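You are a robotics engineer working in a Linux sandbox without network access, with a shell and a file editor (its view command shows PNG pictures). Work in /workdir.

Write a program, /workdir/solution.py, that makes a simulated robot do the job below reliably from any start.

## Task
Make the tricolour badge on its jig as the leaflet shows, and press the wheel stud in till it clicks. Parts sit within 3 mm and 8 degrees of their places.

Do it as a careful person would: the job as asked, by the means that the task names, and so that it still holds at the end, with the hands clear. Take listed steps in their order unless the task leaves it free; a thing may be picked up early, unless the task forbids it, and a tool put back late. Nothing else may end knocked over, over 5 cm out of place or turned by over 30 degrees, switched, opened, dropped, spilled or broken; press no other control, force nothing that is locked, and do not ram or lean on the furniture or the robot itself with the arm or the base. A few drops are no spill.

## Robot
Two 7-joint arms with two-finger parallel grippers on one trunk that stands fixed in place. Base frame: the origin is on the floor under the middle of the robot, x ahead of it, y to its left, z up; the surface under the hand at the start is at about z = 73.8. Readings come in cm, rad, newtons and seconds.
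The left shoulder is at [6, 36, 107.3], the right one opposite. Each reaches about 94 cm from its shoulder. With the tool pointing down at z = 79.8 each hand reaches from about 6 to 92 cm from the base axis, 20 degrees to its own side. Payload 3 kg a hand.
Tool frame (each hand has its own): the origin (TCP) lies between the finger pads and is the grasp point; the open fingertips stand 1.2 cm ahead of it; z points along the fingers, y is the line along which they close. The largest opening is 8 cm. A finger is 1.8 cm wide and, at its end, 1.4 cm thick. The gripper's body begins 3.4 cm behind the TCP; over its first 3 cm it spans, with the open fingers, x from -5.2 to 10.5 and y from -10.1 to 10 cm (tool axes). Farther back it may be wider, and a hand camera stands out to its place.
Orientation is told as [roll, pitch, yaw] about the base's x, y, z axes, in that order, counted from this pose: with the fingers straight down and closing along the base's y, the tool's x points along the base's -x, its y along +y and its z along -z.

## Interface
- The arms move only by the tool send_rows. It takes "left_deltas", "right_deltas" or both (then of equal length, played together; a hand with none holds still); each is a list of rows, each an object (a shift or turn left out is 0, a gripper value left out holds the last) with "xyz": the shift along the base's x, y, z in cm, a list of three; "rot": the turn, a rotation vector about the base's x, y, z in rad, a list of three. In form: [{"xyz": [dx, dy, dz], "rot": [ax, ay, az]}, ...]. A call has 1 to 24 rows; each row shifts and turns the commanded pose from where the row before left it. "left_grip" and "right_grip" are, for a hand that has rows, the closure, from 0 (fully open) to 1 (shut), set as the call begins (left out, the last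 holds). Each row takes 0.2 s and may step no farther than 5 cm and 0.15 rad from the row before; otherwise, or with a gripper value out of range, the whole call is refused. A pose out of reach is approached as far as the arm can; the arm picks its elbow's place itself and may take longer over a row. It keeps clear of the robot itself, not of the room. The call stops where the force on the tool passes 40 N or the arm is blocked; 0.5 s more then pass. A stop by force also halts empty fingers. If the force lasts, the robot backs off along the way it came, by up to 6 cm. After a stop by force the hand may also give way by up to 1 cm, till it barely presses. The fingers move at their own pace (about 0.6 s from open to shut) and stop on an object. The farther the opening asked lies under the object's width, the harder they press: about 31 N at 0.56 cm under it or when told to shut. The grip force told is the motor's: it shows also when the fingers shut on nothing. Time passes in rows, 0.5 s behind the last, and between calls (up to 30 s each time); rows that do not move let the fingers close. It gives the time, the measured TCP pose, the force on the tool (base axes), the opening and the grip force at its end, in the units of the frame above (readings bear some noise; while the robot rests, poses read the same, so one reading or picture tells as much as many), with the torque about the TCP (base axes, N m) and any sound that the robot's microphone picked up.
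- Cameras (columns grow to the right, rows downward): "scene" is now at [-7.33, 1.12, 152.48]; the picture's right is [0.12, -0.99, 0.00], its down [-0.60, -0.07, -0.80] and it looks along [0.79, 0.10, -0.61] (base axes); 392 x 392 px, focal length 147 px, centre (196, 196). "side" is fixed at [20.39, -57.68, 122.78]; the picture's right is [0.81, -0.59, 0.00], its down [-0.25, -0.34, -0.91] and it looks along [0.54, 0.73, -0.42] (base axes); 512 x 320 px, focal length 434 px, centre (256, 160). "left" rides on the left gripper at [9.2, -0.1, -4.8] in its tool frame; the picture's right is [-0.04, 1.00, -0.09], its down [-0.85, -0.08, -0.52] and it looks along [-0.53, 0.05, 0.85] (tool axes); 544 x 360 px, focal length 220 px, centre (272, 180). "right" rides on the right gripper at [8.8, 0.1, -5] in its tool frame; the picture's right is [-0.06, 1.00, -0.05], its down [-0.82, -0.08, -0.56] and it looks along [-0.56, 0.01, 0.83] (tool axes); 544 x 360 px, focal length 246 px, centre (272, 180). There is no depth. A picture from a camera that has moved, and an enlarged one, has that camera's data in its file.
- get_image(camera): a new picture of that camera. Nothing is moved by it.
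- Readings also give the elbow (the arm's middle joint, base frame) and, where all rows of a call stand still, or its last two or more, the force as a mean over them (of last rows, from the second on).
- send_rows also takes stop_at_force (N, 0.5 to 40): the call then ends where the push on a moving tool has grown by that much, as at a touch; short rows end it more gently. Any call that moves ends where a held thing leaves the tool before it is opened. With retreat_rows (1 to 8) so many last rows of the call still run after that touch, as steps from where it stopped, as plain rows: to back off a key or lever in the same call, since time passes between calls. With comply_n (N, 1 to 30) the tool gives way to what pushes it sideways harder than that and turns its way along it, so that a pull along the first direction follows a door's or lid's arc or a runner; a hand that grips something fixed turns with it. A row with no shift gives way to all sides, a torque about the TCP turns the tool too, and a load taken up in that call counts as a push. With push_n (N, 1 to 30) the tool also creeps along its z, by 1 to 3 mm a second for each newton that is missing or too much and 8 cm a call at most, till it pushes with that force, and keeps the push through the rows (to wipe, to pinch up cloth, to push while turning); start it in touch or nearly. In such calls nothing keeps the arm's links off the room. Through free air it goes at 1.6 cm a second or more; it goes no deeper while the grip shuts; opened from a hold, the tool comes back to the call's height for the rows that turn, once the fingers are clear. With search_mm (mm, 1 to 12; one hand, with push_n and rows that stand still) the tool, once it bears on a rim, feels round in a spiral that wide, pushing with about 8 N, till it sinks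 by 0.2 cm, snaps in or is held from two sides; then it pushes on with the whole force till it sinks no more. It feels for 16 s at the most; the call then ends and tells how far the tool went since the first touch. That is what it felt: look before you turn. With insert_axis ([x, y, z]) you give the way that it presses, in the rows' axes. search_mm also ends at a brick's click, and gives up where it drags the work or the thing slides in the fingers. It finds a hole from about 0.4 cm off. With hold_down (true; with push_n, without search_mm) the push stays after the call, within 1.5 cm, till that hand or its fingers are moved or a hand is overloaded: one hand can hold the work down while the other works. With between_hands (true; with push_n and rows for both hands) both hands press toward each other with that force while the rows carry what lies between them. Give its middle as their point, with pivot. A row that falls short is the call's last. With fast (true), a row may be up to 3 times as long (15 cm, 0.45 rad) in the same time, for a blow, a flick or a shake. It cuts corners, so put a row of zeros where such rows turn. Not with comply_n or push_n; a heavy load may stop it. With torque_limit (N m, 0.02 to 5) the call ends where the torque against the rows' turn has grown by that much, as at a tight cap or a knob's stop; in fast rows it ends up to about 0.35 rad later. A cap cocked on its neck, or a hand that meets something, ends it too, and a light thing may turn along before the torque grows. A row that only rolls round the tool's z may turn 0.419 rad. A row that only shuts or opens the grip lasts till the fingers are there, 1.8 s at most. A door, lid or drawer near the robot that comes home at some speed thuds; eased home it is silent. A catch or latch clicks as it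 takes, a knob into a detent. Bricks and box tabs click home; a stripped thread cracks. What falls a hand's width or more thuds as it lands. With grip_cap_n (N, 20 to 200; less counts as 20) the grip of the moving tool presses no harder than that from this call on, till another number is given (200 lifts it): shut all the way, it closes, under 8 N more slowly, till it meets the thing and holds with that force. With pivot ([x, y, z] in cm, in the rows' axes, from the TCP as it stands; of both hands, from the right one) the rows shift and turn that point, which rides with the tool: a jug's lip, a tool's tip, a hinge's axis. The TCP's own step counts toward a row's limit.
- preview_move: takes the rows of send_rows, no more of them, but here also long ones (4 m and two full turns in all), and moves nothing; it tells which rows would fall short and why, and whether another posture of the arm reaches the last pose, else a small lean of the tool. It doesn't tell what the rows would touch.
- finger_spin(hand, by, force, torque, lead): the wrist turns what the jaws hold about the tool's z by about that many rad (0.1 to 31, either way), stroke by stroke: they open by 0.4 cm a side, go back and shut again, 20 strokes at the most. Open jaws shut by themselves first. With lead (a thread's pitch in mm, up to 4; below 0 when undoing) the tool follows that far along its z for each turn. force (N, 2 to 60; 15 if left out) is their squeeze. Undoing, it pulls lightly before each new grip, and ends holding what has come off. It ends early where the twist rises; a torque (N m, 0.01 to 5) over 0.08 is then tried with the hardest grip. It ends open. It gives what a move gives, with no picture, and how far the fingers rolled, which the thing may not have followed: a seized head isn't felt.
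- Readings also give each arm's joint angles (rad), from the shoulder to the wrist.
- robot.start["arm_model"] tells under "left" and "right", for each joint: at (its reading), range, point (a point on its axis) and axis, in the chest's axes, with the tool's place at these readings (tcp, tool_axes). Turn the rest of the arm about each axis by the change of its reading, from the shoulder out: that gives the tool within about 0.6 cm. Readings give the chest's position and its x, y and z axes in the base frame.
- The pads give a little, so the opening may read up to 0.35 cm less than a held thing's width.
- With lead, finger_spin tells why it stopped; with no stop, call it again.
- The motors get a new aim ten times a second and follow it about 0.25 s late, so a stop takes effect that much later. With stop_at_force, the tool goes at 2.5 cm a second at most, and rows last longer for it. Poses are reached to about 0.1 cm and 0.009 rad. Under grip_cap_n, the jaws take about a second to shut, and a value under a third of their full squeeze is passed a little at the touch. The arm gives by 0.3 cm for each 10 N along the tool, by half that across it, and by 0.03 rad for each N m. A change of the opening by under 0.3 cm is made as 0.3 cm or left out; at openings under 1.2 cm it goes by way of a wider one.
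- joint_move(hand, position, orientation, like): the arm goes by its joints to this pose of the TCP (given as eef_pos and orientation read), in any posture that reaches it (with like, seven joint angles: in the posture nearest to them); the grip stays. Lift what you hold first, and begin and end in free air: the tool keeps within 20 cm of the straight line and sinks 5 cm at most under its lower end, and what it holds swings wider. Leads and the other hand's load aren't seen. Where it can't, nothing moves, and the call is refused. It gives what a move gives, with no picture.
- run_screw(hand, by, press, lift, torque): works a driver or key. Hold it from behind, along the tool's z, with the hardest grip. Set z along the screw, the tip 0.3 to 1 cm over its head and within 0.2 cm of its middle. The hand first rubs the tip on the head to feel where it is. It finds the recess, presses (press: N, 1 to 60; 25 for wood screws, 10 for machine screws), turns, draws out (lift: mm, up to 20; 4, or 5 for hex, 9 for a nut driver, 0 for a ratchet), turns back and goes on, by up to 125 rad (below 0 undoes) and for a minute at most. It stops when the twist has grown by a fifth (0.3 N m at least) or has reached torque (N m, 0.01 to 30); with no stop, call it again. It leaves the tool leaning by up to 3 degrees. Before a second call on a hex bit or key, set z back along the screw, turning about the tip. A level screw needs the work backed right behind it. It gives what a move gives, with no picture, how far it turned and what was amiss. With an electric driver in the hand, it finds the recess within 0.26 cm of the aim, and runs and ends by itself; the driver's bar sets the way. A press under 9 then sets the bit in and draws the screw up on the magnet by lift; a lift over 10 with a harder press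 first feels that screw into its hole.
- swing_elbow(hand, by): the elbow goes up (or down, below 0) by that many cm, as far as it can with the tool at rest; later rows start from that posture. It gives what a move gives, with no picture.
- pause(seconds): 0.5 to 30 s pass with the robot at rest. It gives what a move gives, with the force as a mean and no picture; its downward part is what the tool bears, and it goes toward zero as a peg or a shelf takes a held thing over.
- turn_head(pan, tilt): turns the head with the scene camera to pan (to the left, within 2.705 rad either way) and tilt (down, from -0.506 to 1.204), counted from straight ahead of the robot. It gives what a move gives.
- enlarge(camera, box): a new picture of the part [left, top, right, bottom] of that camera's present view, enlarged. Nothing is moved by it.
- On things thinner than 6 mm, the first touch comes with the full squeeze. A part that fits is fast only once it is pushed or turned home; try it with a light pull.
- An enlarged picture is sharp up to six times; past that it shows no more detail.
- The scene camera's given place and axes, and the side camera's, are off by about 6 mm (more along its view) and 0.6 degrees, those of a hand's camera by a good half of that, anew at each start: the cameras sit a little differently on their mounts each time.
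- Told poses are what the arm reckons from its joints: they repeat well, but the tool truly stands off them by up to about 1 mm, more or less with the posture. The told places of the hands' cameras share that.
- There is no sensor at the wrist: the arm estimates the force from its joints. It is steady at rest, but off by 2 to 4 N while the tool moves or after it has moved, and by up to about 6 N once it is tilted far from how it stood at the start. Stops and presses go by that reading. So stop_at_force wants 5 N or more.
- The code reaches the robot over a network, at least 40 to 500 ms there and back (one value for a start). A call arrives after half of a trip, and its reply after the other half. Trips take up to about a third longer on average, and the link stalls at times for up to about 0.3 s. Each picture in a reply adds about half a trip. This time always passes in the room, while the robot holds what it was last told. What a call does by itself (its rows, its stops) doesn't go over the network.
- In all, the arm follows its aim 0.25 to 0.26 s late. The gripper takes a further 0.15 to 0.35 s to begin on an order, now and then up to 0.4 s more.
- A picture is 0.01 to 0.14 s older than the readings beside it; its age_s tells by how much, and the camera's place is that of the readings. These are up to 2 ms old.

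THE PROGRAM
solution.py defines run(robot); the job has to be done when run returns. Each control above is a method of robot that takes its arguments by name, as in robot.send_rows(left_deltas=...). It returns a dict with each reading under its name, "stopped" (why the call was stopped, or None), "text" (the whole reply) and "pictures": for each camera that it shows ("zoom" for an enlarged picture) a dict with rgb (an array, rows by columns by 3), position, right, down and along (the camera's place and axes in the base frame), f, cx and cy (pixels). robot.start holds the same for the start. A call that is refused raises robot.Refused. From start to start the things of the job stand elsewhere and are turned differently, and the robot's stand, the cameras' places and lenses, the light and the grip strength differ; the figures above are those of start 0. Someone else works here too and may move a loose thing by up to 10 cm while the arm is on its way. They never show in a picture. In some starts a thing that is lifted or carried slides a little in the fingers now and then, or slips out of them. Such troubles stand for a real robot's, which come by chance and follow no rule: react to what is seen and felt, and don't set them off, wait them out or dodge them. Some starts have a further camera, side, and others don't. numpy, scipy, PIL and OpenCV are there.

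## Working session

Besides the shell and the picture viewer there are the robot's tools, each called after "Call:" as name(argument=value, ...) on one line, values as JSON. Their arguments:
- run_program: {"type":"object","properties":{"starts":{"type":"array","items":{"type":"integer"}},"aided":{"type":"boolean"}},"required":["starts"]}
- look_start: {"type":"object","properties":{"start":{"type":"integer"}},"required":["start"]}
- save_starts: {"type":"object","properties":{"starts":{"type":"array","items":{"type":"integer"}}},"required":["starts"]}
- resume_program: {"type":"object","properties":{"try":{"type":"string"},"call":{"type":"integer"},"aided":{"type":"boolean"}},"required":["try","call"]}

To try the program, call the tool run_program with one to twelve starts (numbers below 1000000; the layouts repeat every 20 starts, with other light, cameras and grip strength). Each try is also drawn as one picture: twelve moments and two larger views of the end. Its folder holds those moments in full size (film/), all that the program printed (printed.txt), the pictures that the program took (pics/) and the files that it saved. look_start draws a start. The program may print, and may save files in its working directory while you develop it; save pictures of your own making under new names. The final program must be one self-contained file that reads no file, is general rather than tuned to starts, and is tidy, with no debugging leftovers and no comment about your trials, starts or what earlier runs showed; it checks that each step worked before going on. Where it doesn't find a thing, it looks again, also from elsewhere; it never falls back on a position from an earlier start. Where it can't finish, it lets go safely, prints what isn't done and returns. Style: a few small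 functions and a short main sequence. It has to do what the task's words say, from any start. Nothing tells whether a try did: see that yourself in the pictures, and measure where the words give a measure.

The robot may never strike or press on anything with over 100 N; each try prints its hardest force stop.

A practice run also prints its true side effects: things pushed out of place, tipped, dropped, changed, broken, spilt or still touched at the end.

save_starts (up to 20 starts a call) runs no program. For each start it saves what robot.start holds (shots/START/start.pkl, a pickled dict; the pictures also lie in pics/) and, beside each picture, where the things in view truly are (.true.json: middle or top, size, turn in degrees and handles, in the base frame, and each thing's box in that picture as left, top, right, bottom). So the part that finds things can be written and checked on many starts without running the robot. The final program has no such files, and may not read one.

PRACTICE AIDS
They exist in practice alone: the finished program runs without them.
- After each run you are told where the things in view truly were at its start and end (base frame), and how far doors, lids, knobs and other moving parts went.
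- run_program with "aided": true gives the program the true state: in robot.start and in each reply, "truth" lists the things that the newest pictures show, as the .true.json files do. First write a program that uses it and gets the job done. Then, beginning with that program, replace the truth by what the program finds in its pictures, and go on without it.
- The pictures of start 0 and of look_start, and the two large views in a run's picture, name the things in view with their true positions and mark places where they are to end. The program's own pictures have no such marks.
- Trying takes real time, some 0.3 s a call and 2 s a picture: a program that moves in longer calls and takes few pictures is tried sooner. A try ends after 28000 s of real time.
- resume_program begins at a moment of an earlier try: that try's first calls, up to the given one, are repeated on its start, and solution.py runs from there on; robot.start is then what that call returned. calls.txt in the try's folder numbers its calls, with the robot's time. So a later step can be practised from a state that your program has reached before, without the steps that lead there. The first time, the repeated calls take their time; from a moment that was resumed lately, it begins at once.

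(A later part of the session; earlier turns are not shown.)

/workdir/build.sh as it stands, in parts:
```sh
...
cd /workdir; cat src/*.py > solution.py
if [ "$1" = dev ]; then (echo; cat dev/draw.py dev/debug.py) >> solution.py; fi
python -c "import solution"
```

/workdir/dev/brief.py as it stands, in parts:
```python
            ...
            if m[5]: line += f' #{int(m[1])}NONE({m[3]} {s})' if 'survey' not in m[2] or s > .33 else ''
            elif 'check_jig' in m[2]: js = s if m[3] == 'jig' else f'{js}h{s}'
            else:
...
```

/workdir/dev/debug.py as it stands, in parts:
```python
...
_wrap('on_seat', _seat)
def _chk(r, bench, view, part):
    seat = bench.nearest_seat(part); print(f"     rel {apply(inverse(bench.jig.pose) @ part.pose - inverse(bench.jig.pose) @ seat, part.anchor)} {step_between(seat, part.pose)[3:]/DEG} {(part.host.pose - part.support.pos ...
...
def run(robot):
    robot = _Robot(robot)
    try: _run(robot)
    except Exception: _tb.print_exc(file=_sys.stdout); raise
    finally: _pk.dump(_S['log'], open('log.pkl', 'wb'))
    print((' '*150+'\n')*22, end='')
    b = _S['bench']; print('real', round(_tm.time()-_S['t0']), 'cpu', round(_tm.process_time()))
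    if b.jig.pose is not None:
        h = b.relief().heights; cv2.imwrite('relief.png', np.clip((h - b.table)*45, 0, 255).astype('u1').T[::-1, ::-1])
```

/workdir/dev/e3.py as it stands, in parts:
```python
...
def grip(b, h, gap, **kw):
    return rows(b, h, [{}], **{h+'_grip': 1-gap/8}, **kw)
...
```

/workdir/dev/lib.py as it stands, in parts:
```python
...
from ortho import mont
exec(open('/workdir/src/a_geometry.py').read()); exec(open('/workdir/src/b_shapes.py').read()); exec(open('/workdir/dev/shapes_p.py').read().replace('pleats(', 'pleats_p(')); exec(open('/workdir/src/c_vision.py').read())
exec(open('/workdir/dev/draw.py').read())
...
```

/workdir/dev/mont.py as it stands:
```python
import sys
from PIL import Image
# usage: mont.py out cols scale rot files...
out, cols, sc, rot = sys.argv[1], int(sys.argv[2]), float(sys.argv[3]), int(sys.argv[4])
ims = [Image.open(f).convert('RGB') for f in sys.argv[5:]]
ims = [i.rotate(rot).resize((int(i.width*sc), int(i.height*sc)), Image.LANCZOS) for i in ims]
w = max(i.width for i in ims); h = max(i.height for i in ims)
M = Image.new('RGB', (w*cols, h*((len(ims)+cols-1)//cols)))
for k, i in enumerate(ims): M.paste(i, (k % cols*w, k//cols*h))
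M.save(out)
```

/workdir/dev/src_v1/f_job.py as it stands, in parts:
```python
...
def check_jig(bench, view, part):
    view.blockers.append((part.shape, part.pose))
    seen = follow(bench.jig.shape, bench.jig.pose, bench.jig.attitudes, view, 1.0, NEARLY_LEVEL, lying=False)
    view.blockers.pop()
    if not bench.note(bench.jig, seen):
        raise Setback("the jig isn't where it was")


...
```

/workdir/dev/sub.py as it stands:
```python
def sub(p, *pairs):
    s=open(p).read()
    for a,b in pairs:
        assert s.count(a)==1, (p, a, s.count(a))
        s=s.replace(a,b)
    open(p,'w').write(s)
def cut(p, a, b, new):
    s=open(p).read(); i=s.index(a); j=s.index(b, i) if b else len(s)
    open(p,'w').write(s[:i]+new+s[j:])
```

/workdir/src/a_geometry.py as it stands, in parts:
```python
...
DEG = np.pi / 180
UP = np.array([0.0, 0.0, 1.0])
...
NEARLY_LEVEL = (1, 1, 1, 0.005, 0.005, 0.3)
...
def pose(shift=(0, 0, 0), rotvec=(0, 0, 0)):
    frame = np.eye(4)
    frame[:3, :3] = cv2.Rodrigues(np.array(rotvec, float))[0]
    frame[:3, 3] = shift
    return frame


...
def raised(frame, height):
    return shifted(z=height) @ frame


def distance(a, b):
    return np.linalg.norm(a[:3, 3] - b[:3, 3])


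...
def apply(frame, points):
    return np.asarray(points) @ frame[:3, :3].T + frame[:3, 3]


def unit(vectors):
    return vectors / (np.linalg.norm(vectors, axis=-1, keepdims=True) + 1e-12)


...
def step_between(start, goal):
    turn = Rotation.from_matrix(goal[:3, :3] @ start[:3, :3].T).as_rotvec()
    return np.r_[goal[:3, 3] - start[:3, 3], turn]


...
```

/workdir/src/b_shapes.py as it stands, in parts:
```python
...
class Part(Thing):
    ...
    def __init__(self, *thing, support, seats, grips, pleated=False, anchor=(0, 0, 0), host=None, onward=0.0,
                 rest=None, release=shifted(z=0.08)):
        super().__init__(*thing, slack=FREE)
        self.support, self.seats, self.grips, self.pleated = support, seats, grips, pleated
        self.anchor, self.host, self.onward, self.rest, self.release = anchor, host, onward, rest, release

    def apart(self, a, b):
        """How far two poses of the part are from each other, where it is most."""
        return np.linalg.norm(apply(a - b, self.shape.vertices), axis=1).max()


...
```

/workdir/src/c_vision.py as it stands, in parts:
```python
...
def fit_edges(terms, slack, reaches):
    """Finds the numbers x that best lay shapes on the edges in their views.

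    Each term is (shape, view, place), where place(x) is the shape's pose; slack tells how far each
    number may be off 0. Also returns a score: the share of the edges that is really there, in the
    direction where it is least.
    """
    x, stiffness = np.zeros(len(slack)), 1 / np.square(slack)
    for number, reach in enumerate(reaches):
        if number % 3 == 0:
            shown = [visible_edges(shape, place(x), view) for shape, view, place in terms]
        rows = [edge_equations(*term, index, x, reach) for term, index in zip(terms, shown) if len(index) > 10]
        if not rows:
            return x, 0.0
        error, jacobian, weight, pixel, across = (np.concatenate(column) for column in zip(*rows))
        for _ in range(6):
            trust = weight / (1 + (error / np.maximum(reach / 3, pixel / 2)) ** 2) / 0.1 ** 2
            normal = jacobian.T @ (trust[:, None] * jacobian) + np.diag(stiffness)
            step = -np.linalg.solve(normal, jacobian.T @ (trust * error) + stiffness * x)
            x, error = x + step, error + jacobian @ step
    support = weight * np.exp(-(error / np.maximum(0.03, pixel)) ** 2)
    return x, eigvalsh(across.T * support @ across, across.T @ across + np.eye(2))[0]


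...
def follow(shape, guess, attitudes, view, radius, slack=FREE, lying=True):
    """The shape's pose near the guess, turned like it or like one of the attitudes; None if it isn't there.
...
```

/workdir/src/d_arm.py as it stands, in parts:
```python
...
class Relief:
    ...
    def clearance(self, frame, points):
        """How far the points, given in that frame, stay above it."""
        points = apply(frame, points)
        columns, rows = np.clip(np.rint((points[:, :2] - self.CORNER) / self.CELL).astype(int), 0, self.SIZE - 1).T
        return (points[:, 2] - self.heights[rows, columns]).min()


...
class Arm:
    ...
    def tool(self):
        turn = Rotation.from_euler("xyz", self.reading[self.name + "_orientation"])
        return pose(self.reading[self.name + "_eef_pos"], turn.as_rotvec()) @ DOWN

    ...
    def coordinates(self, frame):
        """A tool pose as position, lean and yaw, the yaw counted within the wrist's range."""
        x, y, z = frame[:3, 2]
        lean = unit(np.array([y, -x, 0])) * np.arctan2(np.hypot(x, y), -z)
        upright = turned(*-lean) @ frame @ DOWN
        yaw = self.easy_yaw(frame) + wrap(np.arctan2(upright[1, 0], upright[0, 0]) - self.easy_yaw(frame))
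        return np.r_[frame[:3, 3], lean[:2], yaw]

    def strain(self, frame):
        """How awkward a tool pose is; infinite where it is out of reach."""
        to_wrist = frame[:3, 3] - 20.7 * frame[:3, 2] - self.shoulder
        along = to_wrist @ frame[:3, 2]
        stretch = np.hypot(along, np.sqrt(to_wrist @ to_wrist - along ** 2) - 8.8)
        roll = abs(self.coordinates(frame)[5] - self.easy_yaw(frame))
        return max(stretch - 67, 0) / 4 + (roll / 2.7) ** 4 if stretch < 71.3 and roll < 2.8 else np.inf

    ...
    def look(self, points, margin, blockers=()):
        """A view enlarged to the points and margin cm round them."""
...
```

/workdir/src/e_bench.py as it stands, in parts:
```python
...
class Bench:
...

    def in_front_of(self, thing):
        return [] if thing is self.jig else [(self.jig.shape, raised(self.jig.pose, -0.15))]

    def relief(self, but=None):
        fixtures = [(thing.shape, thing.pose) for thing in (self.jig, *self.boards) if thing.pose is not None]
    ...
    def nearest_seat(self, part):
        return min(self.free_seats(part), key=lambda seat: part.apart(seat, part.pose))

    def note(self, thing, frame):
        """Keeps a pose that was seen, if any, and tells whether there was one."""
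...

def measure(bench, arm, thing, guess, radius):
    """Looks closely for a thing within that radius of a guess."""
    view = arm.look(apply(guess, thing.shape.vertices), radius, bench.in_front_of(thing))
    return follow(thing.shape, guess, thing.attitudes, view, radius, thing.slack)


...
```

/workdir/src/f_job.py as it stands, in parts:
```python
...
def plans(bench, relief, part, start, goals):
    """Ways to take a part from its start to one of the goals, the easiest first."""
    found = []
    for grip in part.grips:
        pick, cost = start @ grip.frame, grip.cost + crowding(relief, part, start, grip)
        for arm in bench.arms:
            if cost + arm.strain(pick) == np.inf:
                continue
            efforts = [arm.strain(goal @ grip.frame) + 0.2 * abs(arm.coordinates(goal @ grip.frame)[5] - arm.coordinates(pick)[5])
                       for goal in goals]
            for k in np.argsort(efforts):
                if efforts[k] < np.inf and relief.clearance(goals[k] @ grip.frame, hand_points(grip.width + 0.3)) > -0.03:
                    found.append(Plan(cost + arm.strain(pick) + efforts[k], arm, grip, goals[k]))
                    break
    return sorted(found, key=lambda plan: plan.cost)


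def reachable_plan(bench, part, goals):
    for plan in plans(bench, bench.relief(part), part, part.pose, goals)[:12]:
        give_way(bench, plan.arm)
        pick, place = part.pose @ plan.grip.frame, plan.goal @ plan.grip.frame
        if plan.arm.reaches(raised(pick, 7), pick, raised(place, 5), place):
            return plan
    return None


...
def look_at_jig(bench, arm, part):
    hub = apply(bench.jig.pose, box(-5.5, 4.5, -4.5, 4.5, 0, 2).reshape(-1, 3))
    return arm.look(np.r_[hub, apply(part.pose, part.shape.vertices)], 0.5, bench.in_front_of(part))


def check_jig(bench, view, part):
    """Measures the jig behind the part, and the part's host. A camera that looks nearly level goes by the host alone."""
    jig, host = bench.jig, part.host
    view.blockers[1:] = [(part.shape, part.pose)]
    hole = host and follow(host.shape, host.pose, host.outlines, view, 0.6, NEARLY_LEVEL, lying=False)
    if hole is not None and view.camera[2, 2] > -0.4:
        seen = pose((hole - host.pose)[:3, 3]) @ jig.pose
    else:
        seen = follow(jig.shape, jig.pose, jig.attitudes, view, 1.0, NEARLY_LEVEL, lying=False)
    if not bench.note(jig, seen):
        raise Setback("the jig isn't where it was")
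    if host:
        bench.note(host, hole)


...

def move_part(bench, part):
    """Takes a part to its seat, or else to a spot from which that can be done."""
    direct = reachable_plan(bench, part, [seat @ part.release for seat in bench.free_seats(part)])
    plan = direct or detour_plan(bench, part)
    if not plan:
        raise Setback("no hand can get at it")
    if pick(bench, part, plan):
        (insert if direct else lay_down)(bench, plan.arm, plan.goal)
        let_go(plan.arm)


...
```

Call:
run_program(starts=[20,21,23,25])

```text
start 20: the program ran to its end; ended at 600 s after 348 calls; force stops 0; side effects: none; picture: runs/012_start20/film.png
truly, at the start (base frame, cm): badge back middle [79.6, 25.0, 76.8], turned -149.0 degrees; badge tail middle [66.9, 29.0, 76.7], turned -111.0 degrees; badge tail middle [66.0, 24.6, 76.7], turned -99.0 degrees; badge tail middle [68.0, 34.0, 76.7], turned -100.0 degrees; pleated fan middle [66.0, -5.9, 76.9], turned -81.0 degrees; pleated fan middle [72.7, -4.9, 76.9], turned -81.0 degrees; pleated fan middle [79.4, -3.8, 76.9], turned -81.0 degrees; large rosette middle [65.4, -20.0, 76.3], turned 54.0 degrees; small rosette middle [78.7, -12.2, 76.3], turned -122.0 degrees; wheel stud middle [85.5, -17.9, 76.0], turned -17.0 degrees; rosette board middle [73.6, -9.6, 76.6], turned -81.0 degrees; badge jig middle [71.7, 9.8, 76.9], turned -90.0 degrees; tail board middle [71.0, 28.7, 75.7], turned -99.0 degrees
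truly, at the end (base frame, cm): badge back middle [76.2, 9.9, 78.6], turned -90.0 degrees; badge tail middle [69.3, 12.8, 78.7], turned -103.0 degrees; badge tail middle [68.7, 9.7, 78.7], turned -89.0 degrees; badge tail middle [69.4, 6.7, 78.7], turned -75.0 degrees; pleated fan middle [75.6, 12.0, 79.3], turned 27.0 degrees; pleated fan middle [79.2, 9.9, 79.3], turned -90.0 degrees; pleated fan middle [75.6, 7.8, 79.3], turned 153.0 degrees; large rosette middle [76.9, 9.9, 79.8], turned 78.0 degrees; small rosette middle [76.9, 9.9, 80.5], turned -109.0 degrees; wheel stud middle [76.8, 9.9, 80.2], turned -117.0 degrees; tail board middle [71.0, 28.7, 75.7], turned -99.0 degrees
                                                                  
                                                                                                                                                      
                                                                                                                                                      
                                                                                                                                                      
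                                                                                                                                                      
                                                                                                                                                      
                                                                                                                                                      
                                                                                                                                                      
                                                                                                                                                      
                                                                                                                                                      
                                                                                                                                                      
                                                                                                                                                      
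                                                                                                                                                      
                                                                                                                                                      
                                                                                                                                                      
                                                                                                                                                      
                                                                                                                                                      
real 772 cpu 132

start 21: the program ran to its end; ended at 570 s after 335 calls; force stops 0; side effects: none; picture: runs/012_start21/film.png
truly, at the start (base frame, cm): badge back middle [75.0, 15.2, 76.5], turned -134.0 degrees; badge tail middle [59.7, 17.3, 76.6], turned -98.0 degrees; badge tail middle [61.0, 22.5, 76.6], turned -93.0 degrees; badge tail middle [60.8, 27.1, 76.6], turned 75.0 degrees; pleated fan middle [58.0, -11.2, 76.8], turned -96.0 degrees; pleated fan middle [64.8, -11.8, 76.8], turned -96.0 degrees; pleated fan middle [71.5, -12.5, 76.8], turned -96.0 degrees; large rosette middle [53.5, -23.9, 76.1], turned -59.0 degrees; small rosette middle [65.4, -21.6, 76.6], turned 120.0 degrees; wheel stud middle [70.0, -28.0, 75.4], turned 159.0 degrees; rosette board middle [64.4, -16.6, 76.5], turned -96.0 degrees; tail board middle [65.1, 21.4, 75.5], turned -97.0 degrees; badge jig middle [64.0, 3.0, 76.8], turned -103.0 degrees; white t-shirt middle [66.6, -54.8, 78.5], its own corners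 (two of the hem, then the upper outer ends) [[67.0, -48.6, 75.2], [67.0, -54.9, 75.2], [56.9, -58.0, 75.1], [74.7, -50.5, 75.1]], the middle of its top edge [65.6, -63.8, 75.4], 19% lying open; laundry tray middle [66.0, -54.6, 77.4], turned -94.0 degrees
truly, at the end (base frame, cm): badge back middle [68.4, 1.9, 78.4], turned -103.0 degrees; badge tail middle [62.4, 6.5, 78.5], turned -117.0 degrees; badge tail middle [61.1, 3.7, 78.5], turned -103.0 degrees; badge tail middle [61.0, 0.5, 78.5], turned -89.0 degrees; pleated fan middle [71.3, 1.2, 79.2], turned -104.0 degrees; pleated fan middle [67.5, 0.0, 79.2], turned 137.0 degrees; pleated fan middle [68.4, 4.1, 79.2], turned 16.0 degrees; large rosette middle [69.1, 1.8, 79.6], turned -64.0 degrees; small rosette middle [69.1, 1.7, 80.3], turned 116.0 degrees; wheel stud middle [69.0, 1.7, 80.1], turned 119.0 degrees; white t-shirt middle [66.6, -54.8, 78.5], its own corners (two of the hem, then the upper outer ends) [[67.0, -48.6, 75.2], [67.0, -54.9, 75.2], [56.9, -58.0, 75.1], [74.7, -50.5, 75.1]], the middle of its top edge [65.6, -63.8, 75.4], 19% lying open; laundry tray middle [66.0, -54.6, 77.4], turned -94.0 degrees; tail board middle [65.1, 21.4, 75.5], turned -97.0 degrees; rosette board middle [64.4, -16.6, 76.5], turned -96.0 degrees
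                                                                   
                                                                                                                                                      
                                                                                                                                                      
                                                                                                                                                      
                                                                                                                                                      
                                                                                                                                                      
                                                                                                                                                      
                                                                                                                                                      
                                                                                                                                                      
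                                                                                                                                                      
                                                                                                                                                      
                                                                                                                                                      
                                                                                                                                                      
                                                                                                                                                      
                                                                                                                                                      
                                                                                                                                                      
                                                                                                                                                      
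real 695 cpu 87

start 23: the program ran to its end; ended at 433 s after 287 calls; force stops 0; side effects: none; picture: runs/012_start23/film.png
truly, at the start (base frame, cm): badge back middle [75.9, 8.9, 75.8], turned 59.0 degrees; badge tail middle [62.9, 13.7, 76.0], turned -99.0 degrees; badge tail middle [63.2, 19.0, 76.0], turned -88.0 degrees; badge tail middle [63.2, 9.2, 76.0], turned -91.0 degrees; pleated fan middle [57.4, -20.5, 76.2], turned -94.0 degrees; pleated fan middle [64.2, -21.0, 76.2], turned -94.0 degrees; pleated fan middle [70.9, -21.5, 76.2], turned -94.0 degrees; large rosette middle [55.1, -33.9, 75.6], turned 35.0 degrees; small rosette middle [69.6, -33.4, 75.6], turned -92.0 degrees; wheel stud middle [75.9, -33.2, 74.9], turned -154.0 degrees; rosette board middle [64.0, -25.8, 75.9], turned -94.0 degrees; tail board middle [67.6, 14.0, 75.0], turned -91.0 degrees; badge jig middle [66.0, -6.6, 76.2], turned -93.0 degrees
truly, at the end (base frame, cm): badge back middle [70.6, -6.9, 77.9], turned -92.0 degrees; badge tail middle [63.8, -3.4, 78.0], turned -107.0 degrees; badge tail middle [63.1, -6.5, 78.0], turned -93.0 degrees; badge tail middle [63.6, -9.6, 78.0], turned -78.0 degrees; pleated fan middle [73.6, -7.0, 78.6], turned -91.0 degrees; pleated fan middle [70.0, -9.0, 78.6], turned 151.0 degrees; pleated fan middle [70.0, -4.8, 78.6], turned 26.0 degrees; large rosette middle [71.2, -7.0, 79.0], turned 38.0 degrees; small rosette middle [71.2, -6.9, 79.7], turned -92.0 degrees; wheel stud middle [71.2, -6.9, 79.5], turned -129.0 degrees; rosette board middle [64.0, -25.8, 75.9], turned -94.0 degrees; white t-shirt middle [68.5, -61.0, 77.9], its own corners (two of the hem, then the upper outer ends) [[68.7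, -54.8, 74.6], [68.9, -61.2, 74.6], [58.9, -64.6, 74.6], [76.4, -56.4, 74.6]], the middle of its top edge [67.8, -70.1, 74.8], 19% lying open
                                                                   
                                                                                                                                                      
                                                                                                                                                      
                                                                                                                                                      
                                                                                                                                                      
                                                                                                                                                      
                                                                                                                                                      
                                                                                                                                                      
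                                                                                                                                                      
                                                                                                                                                      
                                                                                                                                                      
                                                                                                                                                      
                                                                                                                                                      
                                                                                                                                                      
                                                                                                                                                      
                                                                                                                                                      
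                                                                                                                                                      
real 476 cpu 56

start 25: the program ran to its end; ended at 985 s after 502 calls; force stops 0; side effects: none; picture: runs/012_start25/film.png
truly, at the start (base frame, cm): badge back middle [71.9, 15.3, 74.7], turned -101.0 degrees; badge tail middle [57.6, 25.4, 75.0], turned -92.0 degrees; badge tail middle [58.6, 15.8, 75.0], turned -87.0 degrees; badge tail middle [58.5, 20.7, 75.0], turned -86.0 degrees; pleated fan middle [52.2, -11.5, 75.2], turned -110.0 degrees; pleated fan middle [59.0, -11.5, 75.2], turned -120.0 degrees; pleated fan middle [65.8, -11.5, 75.2], turned -113.0 degrees; large rosette middle [52.8, -24.7, 74.7], turned 97.0 degrees; small rosette middle [62.2, -27.4, 73.8], turned -177.0 degrees; wheel stud middle [68.4, -23.2, 75.1], turned 127.0 degrees; rosette board middle [59.2, -16.3, 74.9], turned -90.0 degrees; tail board middle [62.6, 20.9, 73.9], turned -87.0 degrees; badge jig middle [62.2, 2.9, 75.2], turned -89.0 degrees; white t-shirt middle [65.2, -53.3, 76.9], its own corners (two of the hem, then the upper outer ends) [[65.3, -47.1, 73.6], [65.6, -53.4, 73.6], [55.7, -57.1, 73.6], [73.1, -48.5, 73.6]], the middle of its top edge [64.7, -62.3, 73.8], 19% lying open; laundry tray middle [64.6, -53.2, 75.8], turned -91.0 degrees; badge leaflet middle [89.4, 5.4, 86.3], turned -89.0 degrees
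truly, at the end (base frame, cm): badge back middle [66.7, 2.9, 76.9], turned -89.0 degrees; badge tail middle [59.8, 5.8, 76.9], turned -104.0 degrees; badge tail middle [59.2, 2.8, 76.9], turned -90.0 degrees; badge tail middle [59.9, -0.3, 76.9], turned -75.0 degrees; pleated fan middle [52.2, -11.5, 75.2], turned -110.0 degrees; pleated fan middle [42.2, 7.9, 73.4], turned -91.0 degrees; pleated fan middle [65.8, -11.5, 75.2], turned -113.0 degrees; large rosette middle [52.8, -24.7, 74.7], turned 97.0 degrees; small rosette middle [62.2, -27.4, 73.8], turned -177.0 degrees; wheel stud middle [68.4, -23.2, 75.1], turned 125.0 degrees; white t-shirt middle [65.2, -53.3, 76.9], its own corners (two of the hem, then the upper outer ends) [[65.3, -47.1, 73.6], [65.6, -53.4, 73.6], [55.7, -57.1, 73.6], [73.1, -48.5, 73.6]], the middle of its top edge [64.7, -62.3, 73.8], 19% lying open; laundry tray middle [64.6, -53.2, 75.8], turned -91.0 degrees; tail board middle [62.6, 20.9, 73.9], turned -87.0 degrees; rosette board middle [59.2, -16.3, 74.9], turned -90.0 degrees; flag middle [70.0, 55.9, 74.9], its own corners [[67.1, 48.3, 73.5], [64.2, 58.0, 73.1], [64.8, 64.6, 73.1], [79.6, 52.4, 73.2]], 36% lying open
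                                                                  
                                                                                                                                                      
                                                                                                                                                      
                                                                                                                                                      
                                                                                                                                                      
                                                                                                                                                      
                                                                                                                                                      
                                                                                                                                                      
                                                                                                                                                      
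                                                                                                                                                      
                                                                                                                                                      
                                                                                                                                                      
                                                                                                                                                      
                                                                                                                                                      
                                                                                                                                                      
                                                                                                                                                      
                                                                                                                                                      
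real 846 cpu 133
```

```bash
cd /workdir && python dev/brief.py 012
```

```text
== 012_start20
 cal0.39 cal0.41 #1:0.62 #13NONE(tail board 0.35)
[32] back left c1.02 #18:0.59 i(-.03,-.02,.09|1,-0|j.67) S(.03,-.03,-.10|0,-0|j.53) OK
[53] green tail left c0.60 #27:0.58 i(.05,-.01,.13|5,0|j.53) S(.11,-.02,-.10|4,2|j.45) NOTSEATED
[74] green tail left c0.51 #36:0.75 i(-.01,-.04,.17|5,-0|j.51) S(.08,-.06,-.09|4,1|j.48) OK
[95] white tail left c0.54 #45:0.73 i(-.01,-.07,.08|5,-0|j.46) S(.01,-.07,.13|0,-0|j.48) OK
[116] orange tail left c0.05 #54:0.63 i(.05,-.00,.10|5,0|j.48) S(.07,.01,.03|0,0|j.51) OK
[137] fan left c1.44 #63:0.67 i(-.05,-.00,.13|1,-0|j.48) S(.13,.02,-.14|0,0|j.52) OK
[159] fan right c4.28 #72:0.6 #73:0.38 #77NONE(fan 0.37) !! it doesn't show in the fingers jm #78:0.51 #79:0.51
[191] fan left c0.26 #80:0.64 i(-.09,.01,.21|0,0|j.4) S(-.02,-.02,-.02|0,1|j.48) OK
[212] fan left c0.75 #89:0.63 i(.00,-.05,.01|0,0|j.43) S(-.02,-.05,-.01|0,-0|j.41) OK
[233] large rosette left c1.74 #98:0.72 S(.08,.13,.04|0,3|j.41) OK
[255] small rosette right c1.92 #105:0.67 #106:0.44 S(-.32,.00,.02|0,0|j.49) NOTSEATED
[279] small rosette left c0.30 #114:0.63 #118:0.44 i(-.09,.07,.22|0,0|j.4) S(-.11,-.03,.03|0,-0|j.49) OK
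[303] wheel stud right c5.96 #127:0.67 S(-.03,.05,.19|0,0|j.47) OK [344]F [-5.4, 1.0, 22.7]['heard: snap'] PRESS True
The badge is made and its stud has clicked in.
real 772 cpu 132
== 012_start21
 cal0.39 cal0.37 #1:0.64 #5:0.39
[30] back left c2.25 #16:0.63 S(.03,-.01,-.08|0,-1|j.57) OK pv pv pv pv pv pv
PLAN none green tail
[57] green tail left c3.24 #24:0.73
[69] green tail left c0.23 #25:0.72 i(.05,-.03,.10|5,-0|j.55) S(.13,-.07,-.06|0,0|j.53) OK
[90] white tail left c0.04 #34:0.57 i(.02,-.04,.10|5,-0|j.51) S(.08,-.05,.15|0,-0|j.55) OK
PLAN none orange tail
PLAN none orange tail !! no hand can get at it #43:0.64 #44NONE(orange tail 0.29) #45:0.61
[120] orange tail left c0.08 #46:0.74 i(.02,-.04,.23|4,0|j.57) S(.10,-.04,.02|4,-0|j.59) OK
[142] fan right c0.27 #55:0.67 i(-.02,.03,.09|0,0|j.46) S(.15,.05,-.12|0,0|j.53) OK
[164] fan left c0.97 #64:0.67 i(-.07,.01,.10|0,-0|j.46) S(-.06,-.01,.03|0,-0|j.51) OK
[186] fan right c0.96 #73:0.68 i(-.01,-.00,.04|0,0|j.58) S(.01,-.00,-.05|0,-0|j.45) OK
[208] large rosette right c0.32 #82:0.68 i(.00,.06,.08|0,0|j.5) S(.01,.00,-.04|0,1|j.45) OK
[229] small rosette right c0.33 #91:0.67 i(-.03,-.05,-.07|0,0|j.51) S(.05,-.03,-.08|0,1|j.47) OK
PLAN none wheel stud
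[252] wheel stud right c4.75 #104:0.63
[265] wheel stud left c3.74 #105:0.65 S(.24,-.07,.08|0,1|j.51) NOTSEATED
[294] wheel stud right c0.61 #113:0.8 i(.03,-.01,1.97|0,-0|j.53) S(.15,-.04,.09|0,0|j.48) OK [331]F [-5.0, 2.3, 15.7]['heard: snap'] PRESS True
The badge is made and its stud has clicked in.
real 695 cpu 87
== 012_start23
 cal0.46 cal0.43 #1:0.57 #16:0.71 #17:0.56 pv pv
[40] back right c4.23 #18:0.59 i(-.05,-.00,.01|0,0|j.59) S(.01,.02,-.05|0,0|j.63) OK
[63] green tail left c0.04 #27:0.68 i(.09,-.03,.18|5,0|j.54) S(.11,-.05,.01|0,-0|j.57) OK
[84] white tail left c0.02 #36:0.7 i(.06,-.04,.07|5,0|j.53) S(.07,.01,.13|0,0|j.6) OK
PLAN none orange tail
PLAN none orange tail !! no hand can get at it #45:0.59 #46NONE(orange tail 0.34) #47:0.59
[116] orange tail left c0.03 #48:0.68 i(-.01,-.00,.14|5,-0|j.61) S(-.00,-.00,.10|0,-0|j.61) OK
[138] fan right c0.25 #57:0.64 i(.03,.00,.09|0,0|j.47) S(.10,-.03,-.08|0,-0|j.52) OK
[159] fan right c0.83 #66:0.65 i(.04,-.03,.08|1,0|j.54) S(.04,-.01,-.03|0,-0|j.5) OK
[180] fan right c1.27 #75:0.66 i(-.03,-.00,.13|1,-0|j.53) S(.02,-.06,-.03|0,-1|j.48) OK
[202] large rosette right c0.30 #84:0.72 i(.00,.02,.13|0,0|j.59) S(-.13,-.07,.04|0,-0|j.48) OK
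[223] small rosette right c0.31 #93:0.7 i(-.04,-.08,.26|0,-0|j.56) S(-.07,.01,-.01|0,-1|j.49) OK
[246] wheel stud right c4.45 #106:0.6 S(.01,-.06,.20|0,-0|j.5) OK [283]F [-4.7, -1.7, 18.9]['heard: snap'] PRESS True
The badge is made and its stud has clicked in.
real 476 cpu 56
== 012_start25
 cal0.44 cal0.38 #1:0.64
[29] back left c1.25 #15:0.57 i(-.08,-.04,.14|1,0|j.62) S(-.04,-.04,-.02|0,-0|j.56) OK
[50] green tail left c0.04 #24:0.65 i(.06,-.02,.17|5,0|j.57) S(.15,-.04,-.07|0,0|j.57) OK
[71] white tail left c0.01 #33:0.67 i(.05,-.05,.10|5,-0|j.51) S(.12,-.03,.12|0,-0|j.56) OK
[92] orange tail left c0.04 #42:0.72 i(-.04,-.05,.11|5,-0|j.51) S(.09,-.05,-.01|5,-1|j.62) NOTSEATED
[113] orange tail left c0.51 #51:0.77 S(.09,-.06,-.01|5,-1|j.63) NOTSEATED
[119] orange tail left c6.30 #54:0.81 i(.07,-.07,.06|5,-0|j.51) S(.12,-.06,-.01|4,-1|j.6) NOTSEATED
[140] orange tail left c6.30 #63:0.83 S(.08,-.07,-.00|0,-0|j.59) OK
[147] fan right c0.35 #66:0.66 #68NONE(jig 0.28) !! the jig isn't where it was #69:0.63 #70:0.5
[170] fan right c0.24 #71:0.61 #73NONE(jig 0.29) !! the jig isn't where it was #74:0.63 #75:0.46
[193] fan right c0.24 #76:0.6 #78NONE(jig 0.28) !! the jig isn't where it was #79:0.63 #80:0.47
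[216] fan right c0.24 #81:0.6 #83NONE(jig 0.27) !! the jig isn't where it was #84:0.63 #85:0.47
[239] fan right c0.24 #86:0.59 #88NONE(jig 0.27) !! the jig isn't where it was #89:0.63 #90:0.47 jm
[263] fan right c0.24 #91NONE(fan 0.03) !! it isn't where it was #92:0.63 #93NONE(fan 0.08) #94:0.49
[278] fan right c0.26 #95:0.61 #97NONE(jig 0.29) !! the jig isn't where it was #98:0.64 #99:0.48
[301] fan right c0.24 #100:0.6 #102NONE(jig 0.27) !! the jig isn't where it was #103:0.62 #104:0.48
[324] fan right c0.24 #105:0.6 #107NONE(jig 0.28) !! the jig isn't where it was #108:0.62 #109:0.48
[347] fan right c0.24 #110:0.61 #112NONE(jig 0.27) !! the jig isn't where it was #113:0.63 #114:0.48
[370] fan right c0.24 #115:0.6 #117NONE(jig 0.28) !! the jig isn't where it was #118:0.63 #119:0.5
[393] fan right c0.24 #120:0.61 #122NONE(jig 0.27) !! the jig isn't where it was jm #123:0.63 #124:0.49
[417] fan right c0.24 #125:0.59 #127NONE(jig 0.26) !! the jig isn't where it was #128:0.64 #129:0.49 jm
[441] fan right c0.24 #130:0.61 #132NONE(jig 0.27) !! the jig isn't where it was #133:0.62 #134:0.46
[464] fan right c0.25 #135:0.61 #137NONE(jig 0.27) !! the jig isn't where it was #138:0.64 #139:0.49
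[487] fan right c0.24 #140:0.61 #142NONE(jig 0.26) !! the jig isn't where it was
Not done: the fan isn't in its place.
real 846 cpu 133
```

```bash
cd /workdir && python dev/mont.py /tmp/m.png 3 0.6 0 runs/012_start25/o068.jpg runs/012_start25/o049.jpg runs/012_start20/o073.jpg runs/012_start20/o077.jpg runs/012_start20/o097.jpg runs/012_start21/o044.jpg; grep -h "orange tail" runs/012_start2[13]/printed.txt | grep -E "survey|find" | cut -c1-150; grep "PLAN" runs/012_start20/printed.txt | sed 's/  */ /g' | cut -c1-190
```

```text
  #005 survey/spot orange tail: [0.1  0.39] [73.18 -4.93 75.48] tilt 5.3 yaw -46.1 d [ 9.41 -1.68 -0.91]
  #044 install/find orange tail: [0.24 0.29] NONE [73.8  -5.1  74.57] tilt 1.6 yaw -12.0 d [ 0.62 -0.17 -0.91]
  #045 find/spot orange tail: [0.21 0.61] [64.49 16.65 76.38] tilt 0.6 yaw -7.3 d [ 9.71 -0.6  -0.06]
  #006 survey/spot orange tail: [0.  0.6] [ 56.23 -11.9   74.95] tilt 3.4 yaw 177.1 d [ 0.2   0.85 -0.76]
  #046 install/find orange tail: [0.26 0.34] NONE [ 56.24 -12.43  74.99] tilt 10.6 yaw -167.9 d [ 0.01 -0.53  0.04]
  #047 find/spot orange tail: [0.13 0.59] [67.49 12.94 75.98] tilt 0.0 yaw -9.2 d [ 9.72 -0.56 -0.04]
PLAN [32] back left cost 1.02 grip [0. 0. 1.25] w 5.36 c 0.70 pick [79.84 24.42 77.58 0.08 -0.01 -0.82] place [76.89 9.89 79.48 0. 0. 0.22] real 45
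PLAN [53] green tail left cost 0.60 grip [-5.7 0. 1.23] w 2.0 c 0.00 pick [67.09 34.32 77.5 -0.06 -0.01 -0.17] place [68.42 6.52 80.34 -0.02 0.09 0.25] real 70
PLAN [74] green tail left cost 0.51 grip [-5.7 0. 1.23] w 2.0 c 0.00 pick [68.49 6.24 79.4 0.07 -0.01 0.28] place [68.47 6.52 80.23 -0.03 0.09 0.25] real 97
PLAN [95] white tail left cost 0.54 grip [-5.7 0. 1.23] w 2.0 c 0.00 pick [65.06 24.78 77.73 -0. -0. -0.15] place [67.78 9.81 80.24 -0. 0.09 0. ] real 122
PLAN [116] orange tail left cost 0.05 grip [-5.7 0. 1.23] w 2.0 c 0.00 pick [66.06 29.43 77.55 0. 0. -0.37] place [68.45 13.09 80.2 0.02 0.09 -0.25] real 158
PLAN [137] fan left cost 1.44 grip [2.46 0.21 1.3 ] w 2.96 c 0.74 pick [72.9 -4.63 77.86 -0.17 -0.03 1.73] place [79.27 10.07 80.27 -0.17 0. 1.58] real 193
PLAN [159] fan right cost 4.28 grip [ 2.46 -0.41 1.49] w 2.96 c 1.72 pick [79.75 -4.19 78.06 0.34 0.05 1.73] place [75.14 7.91 80.54 -0.18 -0.3 -0.52] real 234
PLAN [191] fan left cost 0.26 grip [2.46 0. 1.32] w 2.96 c 0.24 pick [51.61 0.07 76.09 0. 0. -0.51] place [75.56 7.74 80.27 -0. 0. -0.52] real 301
PLAN [212] fan left cost 0.75 grip [2.46 0. 1.32] w 2.96 c 0.24 pick [66.19 -5.89 77.83 0. 0. -1.41] place [75.57 11.97 80.29 -0. -0. 0.52] real 352
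PLAN [233] large rosette left cost 1.74 grip [-0.11 0.4 1.28] w 5.5 c 1.30 pick [ 65.36 -19.57 77.6 -0.33 -0.1 -1.27] place [76.51 10.19 80.95 -0.26 -0.23 -0.85] real 407
PLAN [255] small rosette right cost 1.92 grip [-0.4 -0.11 1.28] w 3.7 c 1.30 pick [ 78.4 -12.37 77.6 0.12 -0.33 0.34] place [76.42 9.68 81.63 0.19 -0.29 0.58] real 464
PLAN [279] small rosette left cost 0.30 grip [0. 0. 1.35] w 3.7 c 0.30 pick [76.48 9.91 81.67 0. 0. 0.32] place [76.8 9.91 81.73 -0. 0. 0.32] real 554
PLAN [303] wheel stud right cost 5.96 grip [-0.73 0. 1.01] w 2.4 c 3.45 pick [ 85.64 -19.92 76.58 0.7 -0.09 -1.69] place [76.42 9.28 82.29 0.75 -0.43 1.05] real 650
```

View /tmp/m.png

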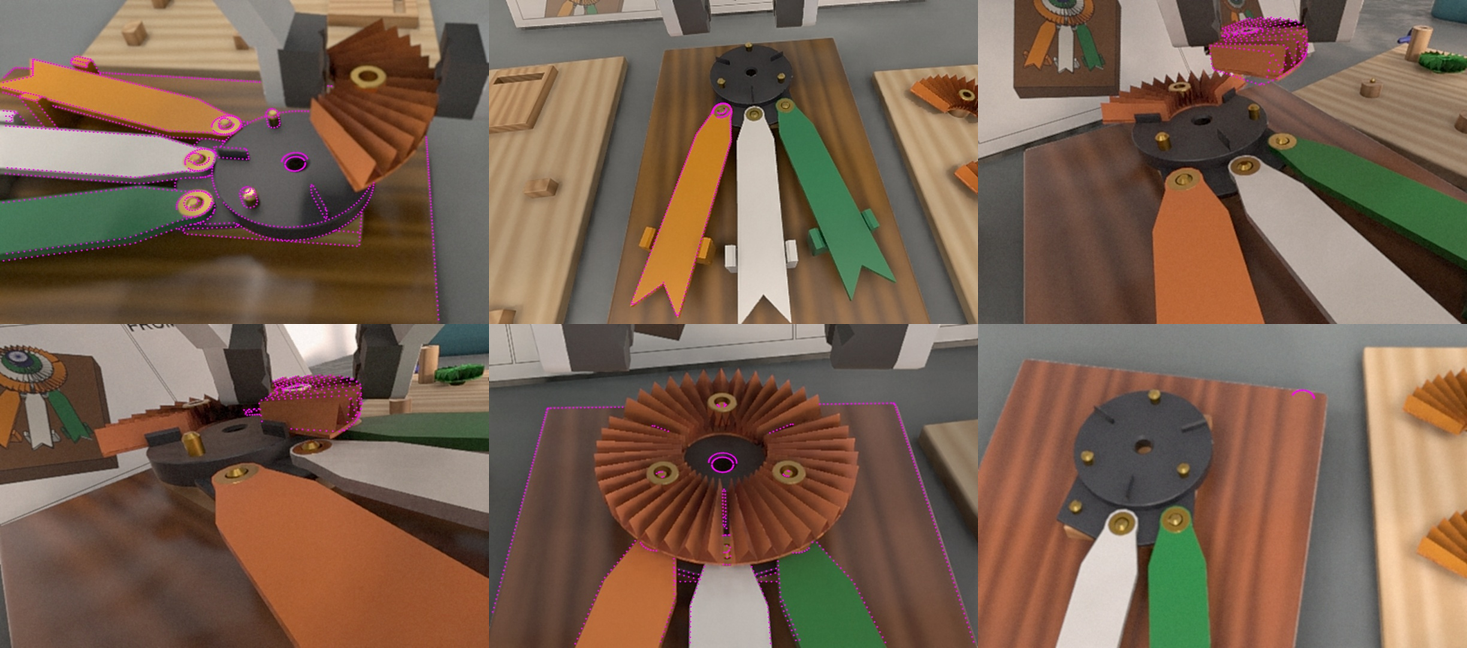

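```bash
cd /workdir && python - <<'EOF'
exec(open('dev/sub.py').read())
sub('src/e_bench.py', (', radius, bench.in_front_of(thing))', ', radius)'),
('''    def in_front_of(self, thing):
        return [] if thing is self.jig else [(self.jig.shape, raised(self.jig.pose, -0.15))]

''',''))
sub('src/c_vision.py', ('across.T @ across + np.eye(2))','across.T @ across + 4 * np.eye(2))'))
sub('src/b_shapes.py', ('''anchor, host, onward, rest, release
''','''anchor, host, onward, rest, release
        self.tried = []
'''),
('''    def apart(self, a, b):''','''    def times_tried(self, tool):
        """How often the hand has set out for about that pose on account of this part."""
        return sum(distance(tool, other) < 3 and np.sum(tool[:3, :3] * other[:3, :3]) > 2.8 for other in self.tried)

    def apart(self, a, b):'''))
sub('src/f_job.py', (', 0.5, bench.in_front_of(part))', ', 0.5)'),
('''def check_jig(bench, view, part):''','''def check_jig(bench, arm, view, part):'''),
('''    view.blockers[1:] = [(part.shape, part.pose)]''','''    view.blockers.append((part.shape, part.pose))'''),
('''    if not bench.note(jig, seen):''','''    if seen is None:
        whole = arm.look(apply(jig.pose, jig.shape.vertices), 1, [(part.shape, part.pose)])
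        seen = follow(jig.shape, jig.pose, jig.attitudes, whole, 1.0, NEARLY_LEVEL, lying=False)
    if not bench.note(jig, seen):'''),
('''+ 4:
        check_jig(bench, view, part)''','''+ 4:
        check_jig(bench, arm, view, part)'''),
('''            efforts = [arm.strain(goal @ grip.frame) + 0.2 * abs(arm.coordinates(goal @ grip.frame)[5] - arm.coordinates(pick)[5])
                       for goal in goals]
''','''            places = [goal @ grip.frame for goal in goals]
            efforts = [arm.strain(place) + 0.2 * abs(arm.coordinates(place) - arm.coordinates(pick))[5]
                       + 0.6 * (part.times_tried(pick) + part.times_tried(place)) for place in places]
'''),
('relief.clearance(goals[k] @ grip.frame, hand','relief.clearance(places[k], hand'),
('''            return plan
''','''            part.tried += [pick, place]
            return plan
'''))
cut('src/f_job.py','    check_jig(bench, view, part)\n    seat =','def move_part','''    check_jig(bench, arm, view, part)
    seat = bench.nearest_seat(part)
    miss, ray = apply(part.pose - seat, part.anchor), unit(apply(seat, part.anchor) - view.eye)
    aside, turn = miss - ray * miss[2] / ray[2], step_between(seat, part.pose)[3:] * UP
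    slant = np.ptp(apply(part.pose - seat, part.shape.vertices)[:, 2])
    if part is bench.stud:
        return np.hypot(*miss[:2]) < 0.5 and miss[2] < 0.37 and slant < 0.35
    if np.linalg.norm(aside) > 0.27 or abs(miss[2]) > 0.27 or slant > 0.35 or abs(turn[2]) > 7 * DEG:
        return False
    has_play = any(other.host is part for other in bench.parts)
    part.pose = pose(aside * has_play) @ seat @ pose(part.anchor, turn) @ pose(np.negative(part.anchor))
    return True


''')
sub('dev/debug.py', ('def _chk(r, bench, view, part):','def _chk(r, bench, arm, view, part):'), ("print((' '*150+'\\n')*22, end='')","print(' '*2600)"))
sub('dev/brief.py', ("elif 'check_jig' in m[2]: js = s if m[3] == 'jig' else f'{js}h{s}'","elif 'check_jig' in m[2]: js = f'{s}{hs}' if m[3] == 'jig' else f'h{s}'; hs = '' if m[3] == 'jig' else js"), ("js = ''","js = hs = ''"))
EOF
./build.sh dev; grep -h -B3 "rel " runs/01[12]*/printed.txt | grep -A3 "insert/check_hold small" | grep rel | sed 's/  */ /g'
```

```text
 rel [0.07 0.11 2.45] [ 0.23 -0.91 -0.4 ] [-0.03 -0.11 1.41]
 rel [-0.03 -0.08 0.31] [-0.12 0.07 -0.02] [-0.09 -0.15 1.41]
 rel [-0.09 -0.16 0.36] [-0.03 -0.43 -0.12] [-0.13 -0.18 1.41]
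 rel [-0.13 -0.05 0.14] [-0.2 -0.07 -0.16] [-0.17 -0.14 1.41]
 rel [ 0.02 -0.04 2.32] [-0.06 -0.32 0.67] [-0.12 -0.03 1.43]
 rel [-0.06 -0.04 0.07] [-0.12 0.06 -0.11] [-0.2 -0.12 1.42]
 rel [0.21 0.03 2.44] [ 0.08 -0.25 -0.22] [0.17 0.08 1.38]
 rel [0.11 0.01 2.52] [ 0.41 -0.11 -1.24] [-0.23 -0. 1.46]
 rel [-0.09 0.07 0.22] [-0.03 0.07 0.15] [-0.17 0.07 1.36]
 rel [0.14 0.09 2.48] [ 0.36 -0.24 0.2 ] [ 0. -0.03 1.36]
 rel [-0.03 -0.05 -0.07] [ 0.33 -0.26 0.33] [-0.08 -0.12 1.4 ]
 rel [ 0.13 -0.01 2.45] [ 0.67 -0.02 0.71] [-0.08 -0.08 1.42]
 rel [-0.04 -0.08 0.26] [-0.16 -0.04 -0.13] [-0.14 -0.12 1.4 ]
```

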